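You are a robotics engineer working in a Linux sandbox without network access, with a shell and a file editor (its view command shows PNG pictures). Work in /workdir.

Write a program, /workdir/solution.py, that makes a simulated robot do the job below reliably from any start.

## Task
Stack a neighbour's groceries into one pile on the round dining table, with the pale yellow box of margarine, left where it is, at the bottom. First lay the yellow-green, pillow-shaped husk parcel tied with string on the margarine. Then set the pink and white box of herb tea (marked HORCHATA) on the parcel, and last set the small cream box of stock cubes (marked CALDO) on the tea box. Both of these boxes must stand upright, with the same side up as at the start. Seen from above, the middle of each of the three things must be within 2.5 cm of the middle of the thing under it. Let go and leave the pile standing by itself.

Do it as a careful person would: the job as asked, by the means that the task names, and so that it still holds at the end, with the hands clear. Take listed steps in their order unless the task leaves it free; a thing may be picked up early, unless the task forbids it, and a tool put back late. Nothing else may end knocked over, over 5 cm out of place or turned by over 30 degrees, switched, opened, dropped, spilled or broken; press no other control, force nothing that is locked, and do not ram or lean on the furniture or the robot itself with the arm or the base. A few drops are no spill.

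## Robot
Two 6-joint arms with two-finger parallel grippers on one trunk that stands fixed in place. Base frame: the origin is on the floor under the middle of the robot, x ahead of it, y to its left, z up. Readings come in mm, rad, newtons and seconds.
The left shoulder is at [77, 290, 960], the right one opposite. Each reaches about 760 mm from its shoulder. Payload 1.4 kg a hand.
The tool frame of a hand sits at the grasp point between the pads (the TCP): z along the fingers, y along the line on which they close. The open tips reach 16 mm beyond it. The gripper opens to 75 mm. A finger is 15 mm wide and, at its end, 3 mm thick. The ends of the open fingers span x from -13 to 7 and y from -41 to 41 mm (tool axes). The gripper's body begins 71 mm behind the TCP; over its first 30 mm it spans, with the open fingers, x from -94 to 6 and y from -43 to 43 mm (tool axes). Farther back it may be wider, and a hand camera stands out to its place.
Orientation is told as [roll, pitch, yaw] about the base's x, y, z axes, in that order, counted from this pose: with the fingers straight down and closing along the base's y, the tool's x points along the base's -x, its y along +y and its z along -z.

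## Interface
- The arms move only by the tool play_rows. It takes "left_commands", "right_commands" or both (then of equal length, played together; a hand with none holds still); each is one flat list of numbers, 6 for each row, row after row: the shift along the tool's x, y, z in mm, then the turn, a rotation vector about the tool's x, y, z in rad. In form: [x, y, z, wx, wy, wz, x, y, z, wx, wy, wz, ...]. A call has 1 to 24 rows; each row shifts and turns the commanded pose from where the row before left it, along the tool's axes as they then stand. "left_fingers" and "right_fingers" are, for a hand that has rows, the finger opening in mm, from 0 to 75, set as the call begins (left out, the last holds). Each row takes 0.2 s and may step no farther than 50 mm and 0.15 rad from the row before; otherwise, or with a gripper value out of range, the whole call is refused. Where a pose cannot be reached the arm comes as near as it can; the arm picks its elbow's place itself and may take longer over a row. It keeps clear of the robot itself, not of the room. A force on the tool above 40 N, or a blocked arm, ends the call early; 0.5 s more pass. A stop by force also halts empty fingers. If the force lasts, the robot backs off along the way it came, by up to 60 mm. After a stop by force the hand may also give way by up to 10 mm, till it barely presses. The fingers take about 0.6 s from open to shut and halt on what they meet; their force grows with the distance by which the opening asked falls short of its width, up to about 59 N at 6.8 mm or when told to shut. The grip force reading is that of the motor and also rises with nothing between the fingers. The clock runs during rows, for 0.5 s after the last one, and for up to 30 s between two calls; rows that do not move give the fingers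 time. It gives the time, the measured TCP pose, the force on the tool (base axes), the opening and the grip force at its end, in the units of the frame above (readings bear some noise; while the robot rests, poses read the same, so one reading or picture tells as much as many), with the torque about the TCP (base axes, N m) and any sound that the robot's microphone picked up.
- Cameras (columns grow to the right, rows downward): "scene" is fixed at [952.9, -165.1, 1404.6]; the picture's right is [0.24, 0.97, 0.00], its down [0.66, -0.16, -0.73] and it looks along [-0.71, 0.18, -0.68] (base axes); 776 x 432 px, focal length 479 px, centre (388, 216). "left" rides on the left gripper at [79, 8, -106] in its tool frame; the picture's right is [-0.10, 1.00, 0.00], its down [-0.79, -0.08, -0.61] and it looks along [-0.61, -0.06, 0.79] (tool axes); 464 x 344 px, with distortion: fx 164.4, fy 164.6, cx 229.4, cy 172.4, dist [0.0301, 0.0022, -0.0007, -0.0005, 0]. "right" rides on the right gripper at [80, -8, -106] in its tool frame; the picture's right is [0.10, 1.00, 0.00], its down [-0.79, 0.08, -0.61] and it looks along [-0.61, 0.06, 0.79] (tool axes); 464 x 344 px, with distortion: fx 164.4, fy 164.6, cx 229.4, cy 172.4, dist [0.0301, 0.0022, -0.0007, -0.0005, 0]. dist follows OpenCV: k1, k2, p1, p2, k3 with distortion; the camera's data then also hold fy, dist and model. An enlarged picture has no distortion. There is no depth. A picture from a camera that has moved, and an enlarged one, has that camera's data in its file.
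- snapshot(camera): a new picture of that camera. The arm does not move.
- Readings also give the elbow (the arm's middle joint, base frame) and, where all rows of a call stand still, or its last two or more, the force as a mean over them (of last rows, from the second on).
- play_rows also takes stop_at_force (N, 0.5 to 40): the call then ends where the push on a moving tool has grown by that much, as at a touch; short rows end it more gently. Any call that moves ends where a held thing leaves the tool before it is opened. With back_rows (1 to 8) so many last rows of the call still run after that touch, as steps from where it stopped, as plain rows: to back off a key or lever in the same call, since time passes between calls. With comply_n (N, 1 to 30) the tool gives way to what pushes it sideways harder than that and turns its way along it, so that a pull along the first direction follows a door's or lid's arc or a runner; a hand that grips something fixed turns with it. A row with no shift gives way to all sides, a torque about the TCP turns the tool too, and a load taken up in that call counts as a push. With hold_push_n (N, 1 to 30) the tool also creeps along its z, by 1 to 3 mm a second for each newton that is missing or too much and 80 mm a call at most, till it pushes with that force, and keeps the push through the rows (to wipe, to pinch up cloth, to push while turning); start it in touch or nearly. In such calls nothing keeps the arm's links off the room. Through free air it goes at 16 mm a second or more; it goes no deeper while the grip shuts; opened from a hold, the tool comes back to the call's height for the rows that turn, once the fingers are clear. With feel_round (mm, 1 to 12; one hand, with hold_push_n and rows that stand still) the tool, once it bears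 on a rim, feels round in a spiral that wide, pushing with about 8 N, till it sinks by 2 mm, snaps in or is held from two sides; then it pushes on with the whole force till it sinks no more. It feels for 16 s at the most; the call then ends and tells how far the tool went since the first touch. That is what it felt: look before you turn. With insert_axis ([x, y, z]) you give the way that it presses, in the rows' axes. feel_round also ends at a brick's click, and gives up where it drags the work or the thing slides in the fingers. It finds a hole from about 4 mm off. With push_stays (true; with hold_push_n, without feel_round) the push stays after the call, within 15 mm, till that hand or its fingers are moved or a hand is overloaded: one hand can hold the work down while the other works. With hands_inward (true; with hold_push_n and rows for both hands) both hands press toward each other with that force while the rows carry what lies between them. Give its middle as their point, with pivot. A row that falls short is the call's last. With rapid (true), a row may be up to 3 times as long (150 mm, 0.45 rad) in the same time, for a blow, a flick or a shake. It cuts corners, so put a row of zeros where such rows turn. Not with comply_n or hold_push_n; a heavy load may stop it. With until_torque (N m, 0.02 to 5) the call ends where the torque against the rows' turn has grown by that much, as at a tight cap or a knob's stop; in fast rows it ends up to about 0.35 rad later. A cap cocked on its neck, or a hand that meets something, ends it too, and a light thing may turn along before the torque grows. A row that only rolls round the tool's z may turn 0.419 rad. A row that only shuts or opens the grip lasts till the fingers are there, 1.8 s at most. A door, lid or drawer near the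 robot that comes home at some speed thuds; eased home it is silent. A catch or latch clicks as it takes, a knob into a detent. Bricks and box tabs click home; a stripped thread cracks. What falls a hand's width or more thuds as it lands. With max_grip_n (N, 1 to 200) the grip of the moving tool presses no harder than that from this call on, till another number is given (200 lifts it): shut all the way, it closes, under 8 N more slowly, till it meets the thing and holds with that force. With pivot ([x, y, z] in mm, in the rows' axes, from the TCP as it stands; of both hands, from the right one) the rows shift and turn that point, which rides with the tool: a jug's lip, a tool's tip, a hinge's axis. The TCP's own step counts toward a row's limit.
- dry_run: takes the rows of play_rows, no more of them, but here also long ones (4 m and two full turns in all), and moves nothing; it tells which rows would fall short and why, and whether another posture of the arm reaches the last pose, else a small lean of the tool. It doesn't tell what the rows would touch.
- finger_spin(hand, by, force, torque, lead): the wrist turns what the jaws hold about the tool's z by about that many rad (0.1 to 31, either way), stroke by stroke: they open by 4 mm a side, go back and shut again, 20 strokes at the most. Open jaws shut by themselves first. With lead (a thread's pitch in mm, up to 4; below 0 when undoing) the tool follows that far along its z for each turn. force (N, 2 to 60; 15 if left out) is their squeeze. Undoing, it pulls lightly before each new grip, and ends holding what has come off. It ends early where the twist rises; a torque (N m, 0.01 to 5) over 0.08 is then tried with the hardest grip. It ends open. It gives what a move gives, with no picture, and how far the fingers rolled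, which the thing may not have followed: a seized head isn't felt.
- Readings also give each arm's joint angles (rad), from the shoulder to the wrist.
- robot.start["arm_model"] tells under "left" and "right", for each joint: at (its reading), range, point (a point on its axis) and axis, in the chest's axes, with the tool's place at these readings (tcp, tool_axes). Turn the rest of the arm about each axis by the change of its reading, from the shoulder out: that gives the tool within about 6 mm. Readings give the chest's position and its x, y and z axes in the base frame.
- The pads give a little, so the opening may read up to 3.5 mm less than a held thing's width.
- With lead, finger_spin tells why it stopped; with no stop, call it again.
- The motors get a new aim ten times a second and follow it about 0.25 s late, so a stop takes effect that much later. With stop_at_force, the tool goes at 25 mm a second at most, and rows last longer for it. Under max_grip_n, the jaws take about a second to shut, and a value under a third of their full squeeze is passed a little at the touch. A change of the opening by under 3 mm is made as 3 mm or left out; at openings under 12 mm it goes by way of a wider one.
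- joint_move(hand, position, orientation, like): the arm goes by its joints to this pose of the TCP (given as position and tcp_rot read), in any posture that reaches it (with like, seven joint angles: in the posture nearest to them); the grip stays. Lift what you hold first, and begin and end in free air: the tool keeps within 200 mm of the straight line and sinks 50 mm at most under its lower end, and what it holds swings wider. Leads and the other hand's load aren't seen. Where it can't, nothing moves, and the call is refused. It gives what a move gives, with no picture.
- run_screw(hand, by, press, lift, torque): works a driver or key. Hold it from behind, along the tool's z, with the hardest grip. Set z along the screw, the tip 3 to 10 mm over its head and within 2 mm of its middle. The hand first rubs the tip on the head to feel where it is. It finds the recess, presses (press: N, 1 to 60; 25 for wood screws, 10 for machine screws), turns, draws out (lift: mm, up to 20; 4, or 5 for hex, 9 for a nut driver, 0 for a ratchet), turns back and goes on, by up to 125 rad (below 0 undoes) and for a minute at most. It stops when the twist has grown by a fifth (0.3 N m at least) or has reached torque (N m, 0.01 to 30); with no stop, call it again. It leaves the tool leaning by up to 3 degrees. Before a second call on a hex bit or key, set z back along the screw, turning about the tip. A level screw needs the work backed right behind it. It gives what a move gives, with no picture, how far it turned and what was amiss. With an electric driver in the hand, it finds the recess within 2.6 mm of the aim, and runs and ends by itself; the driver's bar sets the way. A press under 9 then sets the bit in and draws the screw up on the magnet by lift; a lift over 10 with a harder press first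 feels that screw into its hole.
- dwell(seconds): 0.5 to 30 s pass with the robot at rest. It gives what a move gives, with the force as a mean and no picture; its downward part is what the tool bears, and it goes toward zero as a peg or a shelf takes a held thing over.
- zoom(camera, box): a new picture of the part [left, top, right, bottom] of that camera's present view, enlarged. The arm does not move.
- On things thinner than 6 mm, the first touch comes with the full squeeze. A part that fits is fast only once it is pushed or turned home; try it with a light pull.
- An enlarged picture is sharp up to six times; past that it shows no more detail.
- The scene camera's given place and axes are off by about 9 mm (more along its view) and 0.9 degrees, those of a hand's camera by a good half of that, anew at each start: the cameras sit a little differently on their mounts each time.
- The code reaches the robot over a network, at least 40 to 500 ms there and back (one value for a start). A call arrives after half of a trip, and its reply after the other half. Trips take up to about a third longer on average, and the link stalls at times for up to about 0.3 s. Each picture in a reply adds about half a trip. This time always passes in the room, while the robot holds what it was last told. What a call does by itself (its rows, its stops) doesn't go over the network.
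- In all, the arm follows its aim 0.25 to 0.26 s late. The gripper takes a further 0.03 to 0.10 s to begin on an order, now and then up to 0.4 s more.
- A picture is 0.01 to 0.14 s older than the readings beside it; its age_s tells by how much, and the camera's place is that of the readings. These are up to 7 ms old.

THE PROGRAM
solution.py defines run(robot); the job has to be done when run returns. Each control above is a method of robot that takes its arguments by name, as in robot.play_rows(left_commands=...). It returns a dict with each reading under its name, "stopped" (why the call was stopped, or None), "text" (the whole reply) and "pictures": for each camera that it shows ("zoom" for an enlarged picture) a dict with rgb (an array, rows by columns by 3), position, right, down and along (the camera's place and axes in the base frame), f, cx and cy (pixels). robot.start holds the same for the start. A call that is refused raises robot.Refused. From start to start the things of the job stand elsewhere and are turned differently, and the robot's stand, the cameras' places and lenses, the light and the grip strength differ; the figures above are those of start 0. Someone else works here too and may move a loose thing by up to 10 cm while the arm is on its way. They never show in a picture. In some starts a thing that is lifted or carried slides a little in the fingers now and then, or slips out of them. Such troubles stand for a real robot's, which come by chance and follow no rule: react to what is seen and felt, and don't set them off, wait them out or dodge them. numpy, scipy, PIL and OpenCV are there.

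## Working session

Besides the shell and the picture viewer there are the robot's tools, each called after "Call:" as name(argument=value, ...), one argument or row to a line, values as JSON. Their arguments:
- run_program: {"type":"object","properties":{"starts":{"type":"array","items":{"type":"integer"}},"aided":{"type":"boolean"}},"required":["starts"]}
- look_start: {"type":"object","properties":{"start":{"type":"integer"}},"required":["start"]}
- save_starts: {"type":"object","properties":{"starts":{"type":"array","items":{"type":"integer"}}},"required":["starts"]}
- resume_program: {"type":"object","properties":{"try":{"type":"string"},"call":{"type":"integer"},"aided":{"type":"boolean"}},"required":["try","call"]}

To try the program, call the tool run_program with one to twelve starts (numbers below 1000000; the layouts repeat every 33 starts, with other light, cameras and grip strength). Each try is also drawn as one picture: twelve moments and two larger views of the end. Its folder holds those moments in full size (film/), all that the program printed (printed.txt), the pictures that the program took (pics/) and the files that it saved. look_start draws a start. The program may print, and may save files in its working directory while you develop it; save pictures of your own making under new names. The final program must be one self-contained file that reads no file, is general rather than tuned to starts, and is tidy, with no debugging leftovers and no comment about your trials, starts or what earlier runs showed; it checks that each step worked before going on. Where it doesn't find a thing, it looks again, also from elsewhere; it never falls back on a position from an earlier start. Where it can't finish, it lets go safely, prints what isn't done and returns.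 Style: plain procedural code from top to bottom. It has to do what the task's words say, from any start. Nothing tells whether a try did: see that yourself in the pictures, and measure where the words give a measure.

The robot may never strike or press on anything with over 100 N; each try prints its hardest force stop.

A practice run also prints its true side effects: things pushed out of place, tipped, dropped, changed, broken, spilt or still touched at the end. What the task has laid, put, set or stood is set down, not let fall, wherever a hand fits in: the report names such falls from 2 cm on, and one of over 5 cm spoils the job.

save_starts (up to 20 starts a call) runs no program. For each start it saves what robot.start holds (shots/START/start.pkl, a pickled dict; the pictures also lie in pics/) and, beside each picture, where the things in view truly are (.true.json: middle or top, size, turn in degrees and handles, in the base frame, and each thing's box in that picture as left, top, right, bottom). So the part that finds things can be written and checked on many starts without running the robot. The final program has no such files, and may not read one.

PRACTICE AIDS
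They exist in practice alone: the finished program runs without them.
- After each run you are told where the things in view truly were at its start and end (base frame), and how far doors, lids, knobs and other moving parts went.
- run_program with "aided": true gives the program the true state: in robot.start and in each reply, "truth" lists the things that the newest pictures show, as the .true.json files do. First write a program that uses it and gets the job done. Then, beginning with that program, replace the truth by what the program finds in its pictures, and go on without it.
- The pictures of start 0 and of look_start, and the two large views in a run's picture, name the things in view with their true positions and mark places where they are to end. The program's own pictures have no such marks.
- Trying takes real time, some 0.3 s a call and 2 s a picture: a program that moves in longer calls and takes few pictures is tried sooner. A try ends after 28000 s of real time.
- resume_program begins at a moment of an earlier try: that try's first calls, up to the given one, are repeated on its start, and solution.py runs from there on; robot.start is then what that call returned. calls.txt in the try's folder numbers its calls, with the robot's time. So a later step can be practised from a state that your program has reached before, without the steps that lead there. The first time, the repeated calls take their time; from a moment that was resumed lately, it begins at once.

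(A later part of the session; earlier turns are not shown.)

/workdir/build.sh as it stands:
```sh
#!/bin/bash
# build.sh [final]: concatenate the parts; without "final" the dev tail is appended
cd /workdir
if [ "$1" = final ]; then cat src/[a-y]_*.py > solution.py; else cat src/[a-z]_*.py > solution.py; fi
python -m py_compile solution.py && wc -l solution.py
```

```bash
cd /workdir; cat src/h_plan.py src/k_job.py src/z_dev.py
```

```text
# ---------------------------------------------------------------- planning

def backed(tool, distance):
    return tool @ frame(p=np.multiply.outer(distance, -UP))


def grasps(name, pose, axis):
    """Ways to take a thing across one of its level axes: tool poses in its frame, and their costs."""
    across, up = np.eye(3)[axis], rest_of(pose)[2]
    axes = np.column_stack([np.cross(across, up), across, up])
    length, width, height = SIZE[name] @ np.abs(axes)
    depths = np.arange(min(GRIP_DEPTH[name], height - 15), 9, -8)
    flip, tilt, along, depth = np.array(list(itertools.product(
        (0, 180), range(-55, 61, 5), np.array([0, -0.15, 0.15, -0.3, 0.3]) * length, depths))).T
    pads = frame(turn("ZY", np.c_[flip, -tilt]) @ FINGERS_DOWN, np.c_[along, 0 * along, height / 2 - depth])
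    costs = ((tilt - 25) / 25) ** 2 + 2 * (along / 15) ** 2 + ((depths[0] - depth) / 8) ** 2 + 18 * (width > 65)
    return frame(axes) @ pads @ frame(p=(2, 0, -6)), costs


def next_turns(pose):
    """The holds, in a fallen box's frame, from which it can be given its next quarter turn."""
    up = rest_of(pose)[2]
    tops = [UP] if up[0] else np.array([[1, 0, 0], [-1, 0, 0]])
    return frame([np.column_stack([unit(top - up), np.cross(top, up), -unit(top + up)]) for top in tops])


def strain(arm, tools):
    """The cost of working at tool poses near an arm's limits, nearly flat, or like one that has failed."""
    margins = [reach_margin(arm, as_read(arm, T)) for T in (tools, raised(tools, 45), backed(tools, 80))]
    failures = sum(np.linalg.norm((tools - failed) * [60, 60, 60, 1], axis=(-2, -1)) < 25 for failed in arm["failed"])
    return 20 * shortfall(np.min(margins, 0), 25) + 30 * shortfall(-tools[..., 2, 2], 0.65) + 8 * failures


def release_opening(name, hold):
    return min(OPEN, width_in(name, inv(hold)) + 25)


def landings(name, site, things):
    """A thing's poses on a site, and their costs; a site is the thing to stand on, or a pose of any heading."""
    yaws, costs = np.arange(0, 360, 10.0), np.zeros(36)
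    if isinstance(site, str):
        below = things[site]
        heading = turn("z", np.degrees(np.arctan2(below[1, 0], below[0, 0])))
        site, costs = standing(name, heading, [*below[:2, 3], top_of(site, below)]), 0.5 * np.sin(np.radians(yaws)) ** 2
    return frame(turn("z", yaws[:, None]) @ site[:3, :3], site[:3, 3]), costs


def plan_landing(arm, name, hold, site, things):
    """The cheapest pose in which to leave a thing on a site, and its cost."""
    goals, costs = landings(name, site, things)
    beside = {other: pose for other, pose in things.items()
              if other != name and top_of(other, pose) > foot_of(name, goals[0]) + 1}
    hands = backed((goals @ hold)[:, None], np.array([0, 40]))
    room = np.minimum(clearance(hands, hand_balls(release_opening(name, hold)), beside).min(1),
                      clearance(goals, load_balls(name, np.eye(4)), beside))
    costs = costs + strain(arm, goals @ hold) + 20 * shortfall(room, 14)
    if not is_upright(goals[0]):
        costs += np.minimum(strain(arm, goals[:, None] @ next_turns(goals[0])).min(1), 12)
    return {"goal": goals[costs.argmin()], "cost": costs.min()}


def pick_ups(name, things):
    """All ways to take a thing where it lies: tool poses in its frame, openings of the fingers, and costs."""
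    start, others = things[name], {other: pose for other, pose in things.items() if other != name}
    balls, ways = hand_balls(OPEN), []
    for axis, width in enumerate(SIZE[name]):
        if width < OPEN and rest_of(start)[2, axis] == 0:
            holds, costs = grasps(name, start, axis)
            costs += 20 * shortfall(clearance(start @ holds, balls[balls[:, 3] > 0], {name: start}), 6)
            openings = np.unique(np.minimum(OPEN, width + np.array([9, 14, 20, 28])))
            approach = backed((start @ holds)[:, None], np.array([0, 25, 50]))
            crowding = np.array([20 * shortfall(clearance(approach, hand_balls(opening), others).min(1), 14)
                                 + 20 * shortfall(opening - width, 16) + 0.01 * (OPEN - opening) for opening in openings])
            ways.append((holds, openings[crowding.argmin(0)], costs + crowding.min(0)))
    holds, openings, costs = map(np.concatenate, zip(*ways))
    return holds, openings, costs + 10 * HOPELESS * len(carried_by(things, name))


def plan_moves(arms, name, sites, things):
    """For each of the sites, the cheapest way to take a thing and to leave it there."""
    holds, openings, costs = pick_ups(name, things)
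    plans = [[] for _ in sites]
    for arm in arms:
        taking = costs + strain(arm, things[name] @ holds)
        fair = np.flatnonzero(taking <= max(taking.min(), HOPELESS))
        for site, choices in zip(sites, plans):
            tools = landings(name, site, things)[0] @ holds[fair, None]
            leaving = strain(arm, tools).min(1) + 20 * shortfall(clearance(tools[:, 0], hand_balls(OPEN), {}), 14)
            for i in fair[np.argsort(taking[fair] + leaving)[:12]]:
                landing = plan_landing(arm, name, holds[i], site, things)
                choices.append({"arm": arm, "name": name, "site": site, "hold": holds[i], "opening": openings[i],
                                "goal": landing["goal"], "cost": taking[i] + landing["cost"]})
    return [min(choices, key=lambda plan: plan["cost"]) for choices in plans]


def left_to_do(things):
    """The things that don't stand on the pile as they should yet, each with the one it belongs on."""
    pairs = list(zip(PILE[1:], PILE))
    while pairs and all(name in things for name in pairs[0]):
        name, below = pairs[0]
        centred = np.linalg.norm((things[name] - things[below])[:2, 3]) < WELL_CENTRED
        if not (centred and is_upright(things[name]) and name in carried_by(things, below)):
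            break
        pairs.pop(0)
    return pairs


def plan_pile(arms, things):
    """Plans for all that is left to do, in its order."""
    things, plans = dict(things), []
    for name, below in left_to_do(things):
        plans += plan_moves(arms, name, [below], things)
        things[name] = plans[-1]["goal"]
    return plans


def plan_stacking(arms, things, spots):
    """Plan the next step of the pile, or else to put a thing aside if that makes the rest much easier."""
    direct = plan_pile(arms, things)
    best, least = direct[0], sum(plan["cost"] for plan in direct)
    if max(plan["cost"] for plan in direct) > 6:
        for name, _ in left_to_do(things):
            asides = plan_moves(arms, name, [standing(name, RESTS[0], spot) for spot in spots], things)
            for aside in sorted(asides, key=lambda plan: plan["cost"])[:4]:
                rest = plan_pile(arms, {**things, name: aside["goal"]})
                total = 3 + aside["cost"] + sum(plan["cost"] for plan in rest)
                if total < least:
                    best, least = aside, total
    return best


def plan_righting(arms, name, things, spots):
    """Plan the move that best brings a fallen thing nearer to standing upright, a quarter turn at a time."""
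    def merit(plan):
        turns_left = 0 if is_upright(plan["goal"]) else 1 if abs(plan["goal"][2, 0]) > 0.5 else 2
        return plan["cost"] + 35 * turns_left

    sites = [standing(name, rest, spot) for rest in RESTS if rest[2] @ things[name][2, :3] > -0.5 for spot in spots]
    return min(plan_moves(arms, name, sites, things), key=merit)


def next_move(job):
    arms, things = job["arms"].values(), job["things"]
    fallen = [plan_righting(arms, name, things, job["spots"]) for name in things if not is_upright(things[name])]
    best = min(fallen, key=lambda plan: plan["cost"]) if fallen else plan_stacking(arms, things, job["spots"])
    if best["cost"] > HOPELESS:
        raise Setback(f"there is no safe way to move the {best['name']}")
    return best


# ---------------------------------------------------------------- handling

def pick_up(job, plan):
    """Take a thing, steering by the hand's camera, and lift it a little."""
    arm, name, things = plan["arm"], plan["name"], job["things"]

    def grasp(distance):
        return backed(things[name] @ plan["hold"], distance)

    def check(spreads, least):
        if not look(job, arm, spreads, name, least):
            job["lost"][name] = things.pop(name)
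            raise Setback(f"the {name} is no longer where it was")

    travel(job, arm, raised(grasp(60), 55))
    check(WIDE, GOOD_FIT)
    read_print(job, arm["view"], name, hand_and_load(arm, tool_pose(arm)))
    plan.update(plan_moves([arm], name, [plan["site"]], things)[0])
    if plan["cost"] > HOPELESS:
        raise Setback(f"the {name} can't be taken as planned")
    if abs(arm["opening"] - plan["opening"]) > 3:
        set_fingers(job, arm, plan["opening"])
    clear = (top_of(name, things[name]) + 28 - grasp(0)[2, 3]) / max(0.5, -grasp(0)[2, 2])
    travel(job, arm, grasp(clear + 30))
    settle(job, arm, grasp(clear), 4)
    check(NEAR, FAIR_FIT)
    settle(job, arm, grasp(clear - 5), 2.5)
    for distance in (0.55 * clear, 10, 3):
        follow(job, arm, [grasp(distance)], 6)
    check(FINE, FAIR_FIT)
    if settle(job, arm, grasp(0), 2.5, 3) > 9:
        arm["failed"].append(grasp(0))
        raise Setback(f"the fingers did not get round the {name}")
    set_fingers(job, arm, 0, max_grip_n=GRIP_FORCE[name])
    play(job, arm, np.zeros((3, 6)))
    if abs(arm["opening"] - width_in(name, inv(plan["hold"]))) > 8:
        arm["failed"].append(grasp(0))
        raise Setback(f"the fingers missed the {name}")
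    off_plan = step_of(inv(tool_pose(arm)) @ things.pop(name) @ plan["hold"])
    arm["holds"], arm["grip"] = name, nudge(off_plan * [1, 0, 1, 0, 1, 0]) @ inv(plan["hold"])
    settle(job, arm, raised(tool_pose(arm), 30), 8)
    locate_load(arm, hand_view(job, arm))


def viewpoint(job, arm, tool, names):
    """A pose above and beside a tool pose from which the camera sees much of some things, past its load."""
    def merit(pose):
        bodies = bodies_in(dict(arm["view"], pose=pose @ arm["mount"]), job, hand_and_load(arm, pose), 0.15)
        shown = sum(len(bodies[name][1]) for name in names if name in bodies)
        return (shown - 0.15 * distance(pose, tool_pose(arm))
                - 300 * shortfall(reach_margin(arm, as_read(arm, pose)), 30))

    return max((raised(tool @ frame(p=(0, side, -back)), 45) for side in (-90, 0, 90) for back in (0, 50)), key=merit)


def lower_until_it_rests(job, arm, height):
    """Sink in small steps until the hand stops following or feels that its load is borne."""
    gaps = [tool_pose(arm)[2, 3] - height]
    while gaps[-1] > -14 and len(gaps) < 14:
        follow(job, arm, [raised(tool_pose(arm), -np.clip(gaps[-1], 3, 6))], 3)
        gaps.append(tool_pose(arm)[2, 3] - height)
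        slowed = gaps[-1] < 2 and gaps[-2] - gaps[-1] < 1.5
        stuck = len(gaps) > 3 and gaps[-4] - gaps[-1] < 3
        if slowed or stuck or arm["borne"] > 3.5:
            return
    arm["failed"].append(tool_pose(arm))
    raise Setback(f"the {arm['holds']} did not come to rest")


def let_go(job, arm, opening):
    arm["holds"] = None
    set_fingers(job, arm, opening)
    follow(job, arm, [backed(tool_pose(arm), 95)], 12)


def set_down(job, arm, site):
    """Set the held thing on a site, steering by the hand's camera, let go and look how it stands."""
    name, things = arm["holds"], job["things"]
    below = site if isinstance(site, str) else None

    def tool_above(gap):
        goal = frame(landing["goal"][:3, :3], landings(name, site, things)[0][0, :3, 3])
        return raised(goal @ inv(arm["grip"]), gap)

    def check(spreads, least):
        if not look(job, arm, spreads, below, least):
            raise Setback(f"the {below} is no longer where it was")

    landing = plan_landing(arm, name, inv(arm["grip"]), site, things)
    if below:
        travel(job, arm, viewpoint(job, arm, tool_above(0), PILE[:PILE.index(name)]))
        check(WIDE, 0.9 * GOOD_FIT)
        landing = plan_landing(arm, name, inv(arm["grip"]), site, things)
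        if landing["cost"] > HOPELESS:
            raise Setback(f"the {name} can't be set on the {below} as it is held")
    travel(job, arm, tool_above(35))
    check(NEAR, NO_FIT if below else GOOD_FIT)
    for _ in range(3):
        settle(job, arm, tool_above(18), 3, 3)
        check(FINE, NO_FIT)
        for gap in (10, 5):
            follow(job, arm, [tool_above(gap)], 5)
        check(FINE, NO_FIT)
        askew = np.linalg.norm(step_of(inv(tool_pose(arm)) @ tool_above(0))[3:])
        if np.linalg.norm((tool_pose(arm) - tool_above(0))[:2, 3]) < (6 if below else 15) and askew < 6:
            break
    lower_until_it_rests(job, arm, tool_above(0)[2, 3])
    middle = (tool_pose(arm) @ arm["grip"])[:2, 3]
    things[name] = frame(landing["goal"][:3, :3], [*middle, landing["goal"][2, 3]])
    job["doubt"][name] = UNSURE
    let_go(job, arm, release_opening(name, inv(arm["grip"])))
    look(job, arm, NEAR, name, FAIR_FIT)
    job["doubt"][name] += 1


def back_out(job, plan):
    """After a setback: put what the hand still holds back, or on a free spot, and draw the hand clear."""
    arm, name = plan["arm"], plan["name"]
    sites = [plan["origin"]] + [standing(name, rest_of(plan["origin"]), spot) for spot in job["spots"]]
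    for _ in range(min(3, len(sites))):
        try:
            play(job, arm, np.zeros((3, 6)))
            if not arm["holds"]:
                break
            costs = [plan_landing(arm, name, inv(arm["grip"]), site, job["things"])["cost"]
                     - 5 * (site is plan["origin"]) for site in sites]
            return set_down(job, arm, sites.pop(np.argmin(costs)))
        except Setback as trouble:
            print(trouble)
    let_go(job, arm, plan["opening"])


def move_thing(job, plan):
    arm, pose = plan["arm"], job["things"][plan["name"]]
    plan["origin"] = standing(plan["name"], rest_of(pose), [*pose[:2, 3], foot_of(plan["name"], pose)])
    for swing, other in zip(LOOKOUTS[0], job["arms"].values()):
        if other is not arm:
            park(job, other, swing)
    try:
        pick_up(job, plan)
        set_down(job, arm, plan["site"])
    except Setback as trouble:
        print(trouble)
        back_out(job, plan)
        job["doubt"] = dict.fromkeys(PILE, UNSURE)


# ---------------------------------------------------------------- the job

def set_up(robot):
    """What is known at the start: the arms, how their cameras sit, and what the scene camera shows."""
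    job = {"robot": robot, "arms": {hand: arm_geometry(robot.start, hand) for hand in HANDS},
           "things": {}, "doubt": {}, "top_seen": {}, "lost": {}, "checked": set(),
           "table": None, "floor": grid(WORK_AREA, 520, 4), "spots": [],
           "scene": make_view(robot.start["pictures"]["scene"]), "scene_error": np.eye(4), "scene_set": False}
    take_readings(job, robot.start)
    for hand, arm in job["arms"].items():
        view = make_view(robot.start["pictures"][hand])
        arm.update(hand=hand, holds=None, failed=[], twist=np.eye(3), shift=np.zeros(3), view=view,
                   nominal=inv(arm["read"]) @ view["pose"])
        calibrate_mount(arm, view)
    scan_scene(job)
    return job


def run(robot):
    job = set_up(robot)
    things, idle_rounds = job["things"], 0
    for moves_left in range(MOST_MOVES, -1, -1):
        try:
            survey(job)
            if not left_to_do(things) or moves_left == 0:
                break
            missing = [name for name in PILE if name not in things]
            if missing:
                raise Setback("not found: " + ", ".join(missing))
            job["spots"] = free_spots(job)
            move_thing(job, next_move(job))
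        except (Setback, robot.Refused) as trouble:
            print(trouble)
            idle_rounds += 1
            if idle_rounds == 4:
                break
    for name, below in left_to_do(things):
        print(f"Not done: setting the {name} on the {below}.")
    if not left_to_do(things):
        print("The pile stands.")


# ---- DEV TAIL (not part of the final program)
import pickle as _pk, time as _tm, traceback as _tb
np.set_printoptions(precision=1,suppress=True,linewidth=220)
_N={'humita in its husk':'parcel','box of margarine':'margarine','box of herb tea':'tea','box of stock cubes':'cubes'}
_L=open('dev.txt','w');_J={};_R=[];_TR={};_cnt=[0,0]
def _note(*a): print(f'[{_cnt[0]}]',*a,file=_L,flush=True)
def _truth(L): return {_N[t['name']]:frame(turn('z',t['yaw']+90*(_N[t['name']]=='parcel')),[*t['centre'][:2],sum(t['foot_top_z'])/2]) for t in L if t['name'] in _N}
import os as _os
_S=int(_os.getcwd().split('start')[-1].split('_')[0]) if 'start' in _os.getcwd() else 0
_rng=np.random.default_rng(_S);_FORCE=True
_D={'name':_rng.choice(['cubes']*5+['tea']*5+['parcel']*2),'at':_rng.uniform(90,380)} if _FORCE else {}
def _drop(robot,kw):
    h='left' if 'left_commands' in kw else 'right';arm=_J['job']['arms'][h] if _J else None
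    if not(_D and arm and arm['holds']==_D['name']): return robot.play_rows(**kw)
    rows=np.reshape(kw[h+'_commands'],(-1,6));cum=np.cumsum(np.linalg.norm(rows[:,:3],axis=1))
    if cum[-1]<_D['at']: _D['at']-=cum[-1];return robot.play_rows(**kw)
    k=max(1,int(np.searchsorted(cum,_D['at'])));_D.clear();w=arm['opening']
    robot.play_rows(**{h+'_commands':rows[:k].ravel().tolist()})
    r=robot.play_rows(**{h+'_commands':rows[k:k+3].ravel().tolist() or [0]*6,h+'_fingers':min(75,w+7)})
    _note('FORCED DROP at',r[h+'_position']);_cnt[0]+=2
    return robot.play_rows(**{h+'_commands':[0]*24,h+'_fingers':0})
class _Proxy:
    def __init__(s,r): s._r=r;s.start=r.start;s.Refused=r.Refused;_TR.update(_truth(r.start.get('truth') or []));_R.append(('start',{},r.start))
    def __getattr__(s,k):
        def f(**kw):
            _cnt[0]+=1;r=_drop(s._r,kw) if k=='play_rows' else getattr(s._r,k)(**kw);_R.append((k,kw,r))
            if r.get('truth'):
                _TR.update(_truth(r['truth']))
                if k!='play_rows': _note('   truth',' '.join(f"{_N[t['name']][0]}{t['centre'][:2]}z{t['foot_top_z'][0]}y{t['yaw']}t{t['tilt']}" for t in r['truth'] if t['name'] in _N))
            if k=='play_rows':
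                h='left' if 'left_commands' in kw else 'right'
                if r['stopped'] or h+'_fingers' in kw or not any(kw[h+'_commands']): _note('   rows',h,{a:b for a,b in kw.items() if 'commands' not in a},'w',r[h+'_gripper_width'],'F',r[h+'_finger_force'],r['stopped'] or '')
                x=[a for a in r if not(a.startswith(('left_','right_','chest','left joints','right joints')) or a in('clock','stopped','text','taken','truth','pictures'))]
                if x: _note('   extra',{a:r[a] for a in x})
            return r
        return f
def _wrap(name,after):
    if name not in globals(): return
    f=globals()[name]
    def g(*a,**k):
        t=_tm.process_time();pre=after(None,'pre',*a,**k);r=f(*a,**k);after((pre,r,_tm.process_time()-t),'post',*a,**k);return r
    globals()[name]=g
def _draw(view,items,tag):
    k=2 if view['rgb'].shape[1]<500 else 1
    im=cv2.resize((255*(view['rgb'][:,:,::-1]/255)**.75).astype(np.uint8),None,fx=k,fy=k,interpolation=cv2.INTER_CUBIC)
    for n,T,col in items:
        P,_,face=outline(n,place(inv(T),view['pose'][None,:3,3])[0],6.)
        for u in pixels(view,place(inv(view['pose'])@T,P[face])):
            if abs(u).max()<3000: cv2.circle(im,tuple(int(v) for v in ((u+.5)*k-.5)*4),4,col,-1,cv2.LINE_AA,2)
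    cv2.putText(im,f'{_cnt[0]} {tag}',(5,im.shape[0]-10),0,.8,(0,255,0),2);_cnt[1]+=1
    cv2.imwrite(f'dev_{_cnt[0]:03d}_{_cnt[1]:03d}.jpg',im)
def _f(x,w,job,arm,wp,stride):
    if w=='pre': return tool_pose(arm)
    T=tool_pose(arm);G=wp[-1];r=_R[-1][2]
    _note('follow',arm['hand'][0],'d',(G-x[0])[:3,3],'err',(T-G)[:3,3],step_of(T@inv(G))[3:],'z%.1f'%T[2,3],'F',r[arm['hand']+'_ft_force'],'w%.1f'%arm['opening'],'m%.0f'%reach_margin(arm,arm['read']))
_wrap('follow',_f)
def _f(x,w,job,arm,view,spreads):
    if w=='pre': return tool_pose(arm)
    T,fits,poses=x[1];seen={k:(fits[k],poses[k]) for k in fits};view=dict(view,pose=T@arm['mount'])
    _note('FIX',arm['hand'][0],spreads[0][0],'chg',(T-x[0])[:3,3],step_of(T@inv(x[0]))[3:],'shift',(T-arm['read'])[:3,3],step_of(T@inv(arm['read']))[3:],' '.join('%s%.2f'%(k[0],v[0]) for k,v in seen.items()),'%.1fs'%x[2])
    _draw(view,[(n,seen[n][1] if n in seen else P,(0,0,255)) for n,P in job['things'].items()]+([(arm['holds'],T@arm['grip'],(255,0,0))] if arm['holds'] else []),'fix')
_wrap('locate_hand',_f)
def _f(x,w,arm,view):
    if w=='pre': return arm['grip'].copy()
    T=tool_pose(arm)@arm['grip']
    _note('LOAD',arm['holds'],'chg',step_of(arm['grip']@inv(x[0])),'%.2f'%x[1],'at',T[:3,3],'foot%.1f'%foot_of(arm['holds'],T),'tilt%.1f'%np.degrees(np.arccos(min(1,abs(T[2,:3]).max()))))
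    _draw(dict(view,pose=arm['mount']),[(arm['holds'],arm['grip'],(255,0,0))],'load')
_wrap('locate_load',_f)
def _yaw(T): return np.degrees(np.arctan2(T[1,0],T[0,0]))
def _rs(T): return ['','Y+','X-','DN','Y-','X+'][int(np.argmax([r[2]@T[2,:3] for r in RESTS]))]+('' if abs(T[2,:3]).max()>.98 else 'L%.0f'%np.degrees(np.arccos(abs(T[2,:3]).max())))
def _st(s): return s if isinstance(s,str) else '%s%s'%(s[:3,3].round(),_rs(s))
def _pl(p): return (p['name'],p['arm']['hand'],'to',_st(p['site']),'cost%.1f'%p['cost'],'tilt%.0f'%(np.degrees(np.arccos(-(p['goal']@p['hold'])[2,2]))*np.sign(-(p['goal']@p['hold'])[2,0])),'w%.0f'%width_in(p['name'],inv(p['hold'])),p['hold'][:3,3],p['opening'],'yaw%.0f'%_yaw(p['goal']))
def _th(job): return ' '.join('%s%s%.0f%s~%.1f'%(k[0],v[:3,3],_yaw(v),_rs(v),job['doubt'][k])+('/%.2f'%job['top_seen'][k] if k in BOXES else '') for k,v in job['things'].items())
def _f(x,w,job,plan):
    _note('=== PICK' if w=='pre' else 'picked',*_pl(plan))
_wrap('pick_up',_f)
def _f(x,w,job,arm,site):
    if w=='pre': _note('=== SET',arm['holds'],_st(site))
    else: _note('things',_th(job))
_wrap('set_down',_f)
def _f(x,w,job,view,*a):
    if w=='post': _note('SCENE',_th(job),'%.1fs'%x[2]);_draw(view,[(n,P,(0,0,255)) for n,P in job['things'].items()],'scene')
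_wrap('confirm',_f)
def _f(x,w,view,name,*a):
    if w=='post': _note('search',name,'%.2f'%x[1][0],None if x[1][1] is None else _st(x[1][1]),'%.1fs'%x[2])
_wrap('search',_f)
def _f(x,w,job):
    if w=='post': _note('spots',*[p[:2].round() for p in x[1]],'%.1fs'%x[2])
_wrap('free_spots',_f)
def _f(x,w,arm,name,hold,site,things):
    if w=='post' and arm['holds']: _note('landing cost %.1f yaw %.0f'%(x[1]['cost'],_yaw(x[1]['goal'])))
_wrap('plan_landing',_f)
def _f(x,w,arm,goal,things):
    if w=='post':
        P,room=x[1];_note('route n%d room %.0f..%.0f..%.0f margin %.0f top %.0f endlift %.0f %.1fs'%(len(P),room[0],room.min(),room[-1],reach_margin(arm,as_read(arm,P)).min(),P[:,2,3].max(),P[-1,2,3]-goal[2,3],x[2]))
_wrap('route',_f)
def _f(x,w,job):
    _J['job']=job
_wrap('survey',_f)
_run=run;_print=print
def print(*a,**k):
    if 'file' not in k: _note('PRINT',*a)
    _print(*a,**k)
def run(robot):
    try: _run(_Proxy(robot))
    except Exception: _note(_tb.format_exc());raise
    finally: _pk.dump(_R,open('log.pkl','wb'))
```

```bash
cd /workdir; ./build.sh; ls runs | tail -5; cat dev/stat.py
```

```text
1419 solution.py
010_start44
010_start50
010_start53
010_start64
011_start28
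import sys,re,glob
# stat.py RUN : loads, supports at the site, per start
run=int(sys.argv[1])
for f in sorted(glob.glob(f'/workdir/runs/{run:03d}_start*/dev.txt'),key=lambda f:int(f.split('start')[1].split('/')[0])):
    o=f.split('start')[1].split('/')[0]+':';site=None;tgt=None
    for l in open(f):
        if '=== PICK' in l: tgt=l.split()[3][0];site=None;o+=f' |{tgt.upper()} '
        if '=== SET' in l: site=l.split()[4][0];o+=' >'+site+' '
        if 'SCENE' in l: tgt=site=None
        m=re.search(r'LOAD (\w+) chg \[(.*?)\] (\S+)',l)
        if m and 'L' in sys.argv[2]:
            big=max(abs(float(x)) for x in m[2].split());o+=m[3][2:]+('(%.0f@%s)'%(big,l[1:l.index(']')]) if big>3.5 else '')+' '
        if ' FIX ' in l and 'F' in sys.argv[2] and (site or tgt):
            m=re.search(r' %s(-?\d\.\d\d)'%(site or tgt),l) if site!='[' else None;o+=(m[1].replace('0.','') if m else '_')+' '
    print(o)
```

Call:
run_program(
  starts=[37,53,45,57,65,47,54,55,58,59,61,62],
  aided=true,
)

```text
start 37: the program ran to its end; ended at 699 s after 190 calls; force stops 0; side effects: stock cubes tipped; stock cubes was dropped, not set down; picture: runs/012_start37/film.png
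truly, at the start (base frame, mm): humita in its husk middle [620.0, -56.0, 774.0], turned -45.0 degrees; box of margarine middle [497.0, 32.0, 782.0], turned 48.0 degrees; box of herb tea middle [300.0, 195.0, 795.0], turned -45.0 degrees; box of stock cubes middle [421.0, 178.0, 785.0], turned -45.0 degrees
truly, at the end (base frame, mm): humita in its husk middle [496.0, 33.0, 819.0], turned -41.0 degrees; box of margarine middle [497.0, 32.0, 782.0], turned 48.0 degrees; box of herb tea middle [496.0, 30.0, 868.0], turned 18.0 degrees; box of stock cubes middle [534.0, 157.0, 780.0], turned 58.0 degrees
the cubes slipped out of the fingers
not found: cubes
not found: cubes
not found: cubes
not found: cubes
Not done: setting the cubes on the tea.

start 53: the program ran to its end; ended at 606 s after 272 calls; force stops 0; side effects: none; picture: runs/012_start53/film.png
truly, at the start (base frame, mm): humita in its husk middle [622.0, -221.0, 774.0], turned -45.0 degrees; box of margarine middle [516.0, -47.0, 782.0], turned 80.0 degrees; box of herb tea middle [281.0, 251.0, 795.0], turned -45.0 degrees; box of stock cubes middle [421.0, 15.0, 785.0], turned -45.0 degrees; hardboard table mat middle [715.0, 251.0, 762.0], turned -7.0 degrees
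truly, at the end (base frame, mm): humita in its husk middle [519.0, -49.0, 819.0], turned -10.0 degrees; box of margarine middle [516.0, -47.0, 782.0], turned 80.0 degrees; box of herb tea middle [521.0, -50.0, 868.0], turned 111.0 degrees; box of stock cubes middle [523.0, -50.0, 928.0], turned -60.0 degrees
the tea slipped out of the fingers
The pile stands.

start 45: the program ran to its end; ended at 427 s after 187 calls; force stops 0; side effects: none; picture: runs/012_start45/film.png
truly, at the start (base frame, mm): humita in its husk middle [492.0, -200.0, 774.0], turned -45.0 degrees; box of margarine middle [408.0, 19.0, 782.0], turned -137.0 degrees; box of herb tea middle [340.0, 139.0, 795.0], turned -45.0 degrees; box of stock cubes middle [542.0, 8.0, 785.0], turned -45.0 degrees
truly, at the end (base frame, mm): humita in its husk middle [422.0, 41.0, 819.0], turned -41.0 degrees; box of margarine middle [421.0, 40.0, 782.0], turned -131.0 degrees; box of herb tea middle [421.0, 38.0, 868.0], turned 39.0 degrees; box of stock cubes middle [420.0, 39.0, 928.0], turned 19.0 degrees
the parcel slipped out of the fingers
The pile stands.

start 57: the program ran to its end; ended at 639 s after 221 calls; force stops 0; side effects: stock cubes was dropped, not set down; picture: runs/012_start57/film.png
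truly, at the start (base frame, mm): humita in its husk middle [581.0, -219.0, 774.0], turned -45.0 degrees; box of margarine middle [485.0, -18.0, 782.0], turned 161.0 degrees; box of herb tea middle [259.0, 241.0, 795.0], turned -45.0 degrees; box of stock cubes middle [370.0, 166.0, 785.0], turned -45.0 degrees; hardboard table mat middle [715.0, 251.0, 762.0], turned -7.0 degrees
truly, at the end (base frame, mm): humita in its husk middle [485.0, -17.0, 819.0], turned -109.0 degrees; box of margarine middle [485.0, -18.0, 782.0], turned 161.0 degrees; box of herb tea middle [487.0, -10.0, 868.0], turned 80.0 degrees; box of stock cubes middle [381.0, 45.0, 785.0], turned -60.0 degrees
the parcel is no longer where it was
the cubes slipped out of the fingers
the cubes is no longer where it was
the cubes is no longer where it was
the cubes is no longer where it was
the cubes is no longer where it was
the cubes is no longer where it was
the cubes is no longer where it was
the cubes is no longer where it was
the cubes is no longer where it was
the cubes is no longer where it was
the cubes is no longer where it was
Not done: setting the cubes on the tea.

start 65: the program ran to its end; ended at 327 s after 160 calls; force stops 0; side effects: none; picture: runs/012_start65/film.png
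truly, at the start (base frame, mm): humita in its husk middle [569.0, -71.0, 774.0], turned -45.0 degrees; box of margarine middle [465.0, -27.0, 782.0], turned 74.0 degrees; box of herb tea middle [256.0, 270.0, 795.0], turned -45.0 degrees; box of stock cubes middle [438.0, 101.0, 785.0], turned -45.0 degrees; hardboard table mat middle [679.0, 287.0, 762.0], turned -7.0 degrees
truly, at the end (base frame, mm): humita in its husk middle [466.0, -27.0, 819.0], turned -16.0 degrees; box of margarine middle [465.0, -27.0, 782.0], turned 74.0 degrees; box of herb tea middle [462.0, -26.0, 868.0], turned -36.0 degrees; box of stock cubes middle [463.0, -29.0, 928.0], turned -35.0 degrees
the parcel is no longer where it was
the cubes slipped out of the fingers
The pile stands.

start 47: the program ran to its end; ended at 603 s after 275 calls; force stops 0; side effects: stock cubes was dropped, not set down; picture: runs/012_start47/film.png
truly, at the start (base frame, mm): humita in its husk middle [612.0, -140.0, 774.0], turned -45.0 degrees; box of margarine middle [527.0, -58.0, 782.0], turned -136.0 degrees; box of herb tea middle [302.0, 161.0, 795.0], turned -45.0 degrees; box of stock cubes middle [481.0, 64.0, 785.0], turned -45.0 degrees
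truly, at the end (base frame, mm): humita in its husk middle [529.0, -56.0, 819.0], turned -46.0 degrees; box of margarine middle [527.0, -58.0, 782.0], turned -136.0 degrees; box of herb tea middle [528.0, -57.0, 868.0], turned -135.0 degrees; box of stock cubes middle [526.0, -56.0, 928.0], turned 45.0 degrees
the cubes is no longer where it was
the cubes slipped out of the fingers
the cubes slipped out of the fingers
The pile stands.

start 54: the program ran to its end; ended at 811 s after 334 calls; force stops 0; side effects: none; picture: runs/012_start54/film.png
truly, at the start (base frame, mm): humita in its husk middle [630.0, -241.0, 774.0], turned -45.0 degrees; box of margarine middle [585.0, -82.0, 782.0], turned 14.0 degrees; box of herb tea middle [375.0, 149.0, 795.0], turned -45.0 degrees; box of stock cubes middle [508.0, 77.0, 785.0], turned -45.0 degrees
truly, at the end (base frame, mm): humita in its husk middle [630.0, -241.0, 774.0], turned -45.0 degrees; box of margarine middle [585.0, -83.0, 782.0], turned 14.0 degrees; box of herb tea middle [583.0, -86.0, 840.0], turned -164.0 degrees; box of stock cubes middle [403.0, 36.0, 785.0], turned -119.0 degrees
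the parcel is no longer where it was
the cubes slipped out of the fingers
the cubes is no longer where it was
the cubes is no longer where it was
the cubes is no longer where it was
the cubes is no longer where it was
the cubes is no longer where it was
the cubes is no longer where it was
the cubes is no longer where it was
the cubes is no longer where it was
Not done: setting the cubes on the tea.

start 55: the program ran to its end; ended at 728 s after 312 calls; force stops 0; side effects: humita tipped; humita on the floor; humita was dropped, not set down; picture: runs/012_start55/film.png
truly, at the start (base frame, mm): humita in its husk middle [482.0, -218.0, 774.0], turned -45.0 degrees; box of margarine middle [378.0, 59.0, 782.0], turned 61.0 degrees; box of herb tea middle [269.0, 244.0, 795.0], turned -45.0 degrees; box of stock cubes middle [499.0, 16.0, 785.0], turned -45.0 degrees
truly, at the end (base frame, mm): 
the cubes is no longer where it was
the parcel slipped out of the fingers
the parcel is no longer where it was
the parcel is no longer where it was
the parcel is no longer where it was
The pile stands.

start 58: the program ran to its end; ended at 607 s after 267 calls; force stops 0; side effects: none; picture: runs/012_start58/film.png
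truly, at the start (base frame, mm): humita in its husk middle [721.0, -242.0, 774.0], turned -45.0 degrees; box of margarine middle [590.0, -68.0, 782.0], turned -77.0 degrees; box of herb tea middle [370.0, 197.0, 795.0], turned -45.0 degrees; box of stock cubes middle [453.0, 68.0, 785.0], turned -45.0 degrees
truly, at the end (base frame, mm): humita in its husk middle [593.0, -69.0, 819.0], turned -8.0 degrees; box of margarine middle [590.0, -68.0, 782.0], turned -77.0 degrees; box of herb tea middle [590.0, -68.0, 868.0], turned -48.0 degrees; box of stock cubes middle [591.0, -65.0, 928.0], turned 171.0 degrees
the tea slipped out of the fingers
The pile stands.

start 59: the program ran to its end; ended at 510 s after 241 calls; force stops 0; side effects: none; picture: runs/012_start59/film.png
truly, at the start (base frame, mm): humita in its husk middle [502.0, -205.0, 774.0], turned -45.0 degrees; box of margarine middle [436.0, -8.0, 782.0], turned -130.0 degrees; box of herb tea middle [314.0, 200.0, 795.0], turned -45.0 degrees; box of stock cubes middle [375.0, 74.0, 785.0], turned -45.0 degrees; hardboard table mat middle [715.0, 251.0, 762.0], turned -7.0 degrees; tin of tuna middle [765.0, 23.0, 855.0], turned -53.0 degrees
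truly, at the end (base frame, mm): humita in its husk middle [437.0, -9.0, 819.0], turned -40.0 degrees; box of margarine middle [436.0, -8.0, 782.0], turned -130.0 degrees; box of herb tea middle [438.0, -9.0, 868.0], turned 50.0 degrees; box of stock cubes middle [438.0, -5.0, 928.0], turned -100.0 degrees
the parcel slipped out of the fingers
the tea slipped out of the fingers
the tea slipped out of the fingers
The pile stands.

start 61: the program ran to its end; ended at 330 s after 149 calls; force stops 0; side effects: none; picture: runs/012_start61/film.png
truly, at the start (base frame, mm): humita in its husk middle [578.0, -91.0, 774.0], turned -45.0 degrees; box of margarine middle [498.0, 25.0, 782.0], turned -178.0 degrees; box of herb tea middle [269.0, 248.0, 795.0], turned -45.0 degrees; box of stock cubes middle [347.0, 260.0, 785.0], turned -45.0 degrees
truly, at the end (base frame, mm): humita in its husk middle [497.0, 27.0, 819.0], turned -88.0 degrees; box of margarine middle [498.0, 26.0, 782.0], turned -178.0 degrees; box of herb tea middle [497.0, 27.0, 868.0], turned -9.0 degrees; box of stock cubes middle [495.0, 26.0, 928.0], turned -9.0 degrees
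the tea slipped out of the fingers
The pile stands.

start 62: the program ran to its end; ended at 665 s after 182 calls; force stops 0; side effects: horchata tipped; horchata was dropped, not set down; picture: runs/012_start62/film.png
truly, at the start (base frame, mm): humita in its husk middle [494.0, -61.0, 774.0], turned -45.0 degrees; box of margarine middle [339.0, 94.0, 782.0], turned 29.0 degrees; box of herb tea middle [235.0, 218.0, 795.0], turned -45.0 degrees; box of stock cubes middle [464.0, 45.0, 785.0], turned -45.0 degrees; hardboard table mat middle [680.0, 286.0, 762.0], turned -7.0 degrees
truly, at the end (base frame, mm): humita in its husk middle [338.0, 94.0, 819.0], turned -61.0 degrees; box of margarine middle [338.0, 94.0, 782.0], turned 29.0 degrees; box of herb tea middle [391.0, 43.0, 819.0], turned 21.0 degrees; box of stock cubes middle [354.0, -30.0, 785.0], turned -139.0 degrees
the tea slipped out of the fingers
not found: tea
not found: tea
not found: tea
not found: tea
Not done: setting the tea on the parcel.
Not done: setting the cubes on the tea.
```

```bash
cd /workdir; grep -v "follow\|route\|rows" runs/012_start54/dev.txt | cut -c1-260 | head -70
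```

```text
[1]    truth p[630.0, -241.0]z760.0y-45.0t0 m[585.0, -82.0]z760.0y14.0t0 t[375.0, 149.0]z760.0y-45.0t0 c[508.0, 77.0]z760.0y-45.0t0
[1] search parcel 0.40 [607. -92. 774.] 4.0s
[1] search margarine 0.90 [ 587. -108.  782.] 3.8s
[1] search tea 0.75 [377. 116. 795.] 4.9s
[1] search cubes 0.74 [509.  47. 785.] 3.7s
[2]    truth p[630.0, -241.0]z760.0y-45.0t0 m[585.0, -82.0]z760.0y14.0t0 t[375.0, 149.0]z760.0y-45.0t0 c[508.0, 77.0]z760.0y-45.0t0
[2] SCENE m[ 587.2 -111.   782.5]14~1.5 t[377.9 122.9 795. ]135~1.5/0.94 c[510.7  49.3 785. ]135~1.5/1.02 1.0s
[3]    truth p[630.0, -241.0]z760.0y-45.0t0 m[585.0, -82.0]z760.0y14.0t0 t[375.0, 149.0]z760.0y-45.0t0 c[508.0, 77.0]z760.0y-45.0t0
[3] search parcel 0.58 [ 575. -119.  819.] 1.3s
[4]    truth p[630.0, -241.0]z760.0y-45.0t0 m[585.0, -82.0]z760.0y14.0t0 t[375.0, 149.0]z760.0y-45.0t0 c[508.0, 77.0]z760.0y-45.0t0
[4] SCENE m[ 587.1 -111.   782.5]14~1.5 t[378.1 122.8 795. ]135~1.5/1.73 c[510.6  49.3 785. ]135~1.5/1.85 p[ 577.8 -118.2  819. ]14~1.5 0.8s
[7]    truth p[630.0, -241.0]z760.0y-45.0t0 m[585.0, -82.0]z760.0y14.0t0 t[375.0, 149.0]z760.0y-45.0t0 c[508.0, 77.0]z760.0y-45.0t0
[7] SCENE m[ 587.1 -110.9  782.5]14~1.5 t[378.  122.9 795. ]135~1.5/2.52 c[510.6  49.3 785. ]135~1.5/2.68 p[ 577.9 -118.3  819. ]14~1.5 0.5s
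[8]    truth p[630.0, -241.0]z760.0y-45.0t0 m[585.0, -82.0]z760.0y14.0t0 t[375.0, 149.0]z760.0y-45.0t0 c[508.0, 77.0]z760.0y-45.0t0
[8] spots [493. 254.] [373. 299.] [433. 299.] [493. 314.] [373. 359.] [733. -16.] [433. 359.] [ 733. -121.] [493. 374.] [778. -61.] 5.2s
[8] === PICK tea left to parcel cost2.6 tilt55 w60 [ 6.1 -0.   6.8] 75.0 yaw154
[10]    truth p[630.0, -241.0]z760.0y-45.0t0 m[585.0, -82.0]z760.0y14.0t0 t[375.0, 149.0]z760.0y-45.0t0 c[508.0, 77.0]z760.0y-45.0t0
[10] FIX l 14 chg [  0.9 -23.6   1.8] [-2.2  0.5 -0.8] shift [  0.9 -23.6   1.8] [-2.2  0.5 -0.8] m0.59 t0.94 c0.75 p-0.28 2.0s
[14]    truth p[630.0, -241.0]z760.0y-45.0t0 m[585.0, -82.0]z760.0y14.0t0 t[375.0, 149.0]z760.0y-45.0t0 c[508.0, 77.0]z760.0y-45.0t0
[14] FIX l 4 chg [ 0.4  0.4 -0.1] [-0.  -0.1  0.2] shift [  1.3 -23.2   1.7] [-2.2  0.4 -0.6] m0.44 t0.87 c0.69 p-0.34 0.4s
[19]    truth p[630.0, -241.0]z760.0y-45.0t0 m[585.0, -82.0]z760.0y14.0t0 t[375.0, 149.0]z760.0y-45.0t0 c[508.0, 77.0]z760.0y-45.0t0
[19] FIX l 2 chg [ 0.   0.3 -0.8] [-0.   0.1  0. ] shift [  1.3 -22.9   0.9] [-2.2  0.5 -0.6] t0.88 0.2s
[24]    truth p[630.0, -241.0]z760.0y-45.0t0 m[585.0, -82.0]z760.0y14.0t0 t[370.0, 150.0]z783.0y-45.0t1 c[508.0, 77.0]z760.0y-45.0t0
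[24] LOAD tea chg [ 1.7  0.2  1.9 -0.3  0.7 -0.1] 0.86 at [374.9 123.6 818. ] foot781.1 tilt2.2
[24] picked tea left to parcel cost1.8 tilt50 w60 [ 5.9 -0.   7.3] 75.0 yaw144
[24] === SET tea parcel
[24] landing cost 0.3 yaw 144
[27]    truth p[630.0, -241.0]z760.0y-45.0t0 m[585.0, -82.0]z760.0y14.0t0 t[596.0, 4.0]z913.0y-36.0t1 c[508.0, 77.0]z760.0y-45.0t0
[27] LOAD tea chg [-0.2 -0.   0.3  0.  -0.3 -0.3] 0.81 at [599.6 -23.9 950.7] foot914.9 tilt1.6
[27] FIX l 14 chg [-7.2  4.   7.4] [ 0.7  0.1 -0.4] shift [ -5.9 -18.9   8.3] [-1.5  0.7 -1. ] m0.85 p0.23 1.5s
[28]    truth p[630.0, -241.0]z760.0y-45.0t0 m[585.0, -82.0]z760.0y14.0t0 t[595.0, 4.0]z912.0y-36.0t1 c[508.0, 77.0]z760.0y-45.0t0
[28] LOAD tea chg [-0.   0.  -0.1 -0.  -0.1 -0. ] 0.81 at [599.5 -23.9 950.4] foot914.5 tilt1.6
[28] FIX l 14 chg [-7.3  3.1  7.1] [ 0.9  0.  -0.3] shift [ -6.  -19.9   8. ] [-1.3  0.6 -0.9] m0.88 p0.26 1.3s
[28] PRINT the parcel is no longer where it was
[29] landing cost 0.0 yaw 90
[29] landing cost 0.0 yaw -150
[29] landing cost 0.0 yaw 120
[29] landing cost 0.0 yaw -150
[29] landing cost 0.0 yaw -150
[29] landing cost 0.0 yaw 130
[29] landing cost 135.3 yaw 160
[29] landing cost 0.0 yaw -150
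[29] landing cost 413.1 yaw 150
[29] landing cost 0.0 yaw -150
[29] landing cost 493.7 yaw 150
[29] === SET tea [378. 123. 795.]
[29] landing cost 0.0 yaw 90
[31]    truth p[630.0, -241.0]z760.0y-45.0t0 m[585.0, -82.0]z760.0y14.0t0 t[376.0, 145.0]z795.0y-89.0t1 c[508.0, 77.0]z760.0y-45.0t0
[31] LOAD tea chg [ 0.6 -0.2 -0.   0.2  1.2 -0.2] 0.85 at [377.5 118.8 828.3] foot791.1 tilt2.5
[31] FIX l 4 chg [0.9 1.2 0.8] [0.3 0.2 0.4] shift [  2.2 -21.7   1.8] [-1.9  0.7 -0.1] m0.71 c0.73 p0.20 0.3s
[33]    truth p[630.0, -241.0]z760.0y-45.0t0 m[585.0, -82.0]z760.0y14.0t0 t[375.0, 148.0]z779.0y-90.0t1 c[508.0, 77.0]z760.0y-45.0t0
[33] LOAD tea chg [ 0.1 -0.1  0.1  0.1  0.2  0. ] 0.87 at [377.6 122.7 813. ] foot777.6 tilt1.6
[33] FIX l 2 chg [0.5 0.  0.1] [0.1 0.1 0. ] shift [  2.7 -21.7   1.8] [-1.8  0.8 -0.1] m0.73 c0.57 p0.02 0.2s
[36]    truth p[630.0, -241.0]z760.0y-45.0t0 m[585.0, -82.0]z760.0y14.0t0 t[377.0, 148.0]z766.0y-90.0t2 c[508.0, 77.0]z760.0y-45.0t0
[36] LOAD tea chg [ 0.  -0.1  0.   0.1  0.   0.1] 0.88 at [379.1 121.  801.3] foot766.0 tilt1.8
[36] FIX l 2 chg [ 0.7  0.5 -0.4] [ 0.  -0.   0.2] shift [  3.5 -21.2   1.4] [-1.8  0.8  0.1] m0.70 c0.73 p-0.05 0.2s
[42]    truth p[630.0, -241.0]z760.0y-45.0t0 m[585.0, -82.0]z760.0y14.0t0 t[377.0, 148.0]z760.0y-89.0t0 c[508.0, 77.0]z760.0y-45.0t0
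[42] FIX l 4 chg [ 2.  -0.2  0.5] [ 0.2 -0.5  0.2] shift [  5.4 -21.5   1.9] [-1.6  0.3  0.2] m0.72 c0.68 p-0.16 t0.91 0.3s
[42] things m[ 586.4 -111.2  782.5]14~1.5 c[510.3  49.3 785. ]135~1.5/2.68 p[ 577.9 -118.3  819. ]14~1.5 t[379.1 123.3 795. ]91~2.5/2.72
[46]    truth p[630.0, -241.0]z760.0y-45.0t0 m[585.0, -82.0]z760.0y14.0t0 t[377.0, 148.0]z760.0y-89.0t0 c[508.0, 77.0]z760.0y-45.0t0
[46] SCENE m[ 587.1 -110.9  782.5]14~1.5 c[510.6  49.4 785. ]135~1.5/3.54 p[ 577.9 -118.5  819. ]13~1.5 t[379.9 122.5 795. ]91~1.5/3.33 0.9s
[47]    truth p[630.0, -241.0]z760.0y-45.0t0 m[585.0, -82.0]z760.0y14.0t0 t[377.0, 148.0]z760.0y-89.0t0 c[508.0, 77.0]z760.0y-45.0t0
[47] spots [358. 299.] [493. 284.] [418. 314.] [373. 359.] [478. 344.] [733. -16.] [ 733. -121.] [433. 389.] [778. -61.] [493. 404.] 0.1s
[47] === PICK tea right to parcel cost0.1 tilt30 w60 [-4.7  0.   9.2] 75.0 yaw13
[50]    truth p[630.0, -241.0]z760.0y-45.0t0 m[585.0, -82.0]z760.0y14.0t0 t[377.0, 148.0]z760.0y-89.0t0 c[508.0, 77.0]z760.0y-45.0t0
[50] FIX r 14 chg [  6.2 -31.9  -5.2] [-4.6  0.3 -2.8] shift [  6.2 -31.9  -5.2] [-4.6  0.3 -2.8] c0.89 t0.84 1.8s
[53]    truth p[630.0, -241.0]z760.0y-45.0t0 m[585.0, -82.0]z760.0y14.0t0 t[377.0, 148.0]z760.0y-89.0t0 c[508.0, 77.0]z760.0y-45.0t0
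[53] FIX r 4 chg [ 0.2 -0.1 -2.2] [ 0.  -0.3  0. ] shift [  6.4 -32.   -7.4] [-4.6  0.1 -2.8] c0.87 t0.89 0.3s
[61]    truth p[630.0, -241.0]z760.0y-45.0t0 m[585.0, -82.0]z760.0y14.0t0 t[377.0, 148.0]z760.0y-89.0t0 c[508.0, 77.0]z760.0y-45.0t0
[61] FIX r 2 chg [-0.3 -0.7 -0.7] [ 0.1 -0.1 -0.1] shift [  6.1 -32.7  -8.1] [-4.5  0.  -3. ] c0.76 t0.86 0.4s
```

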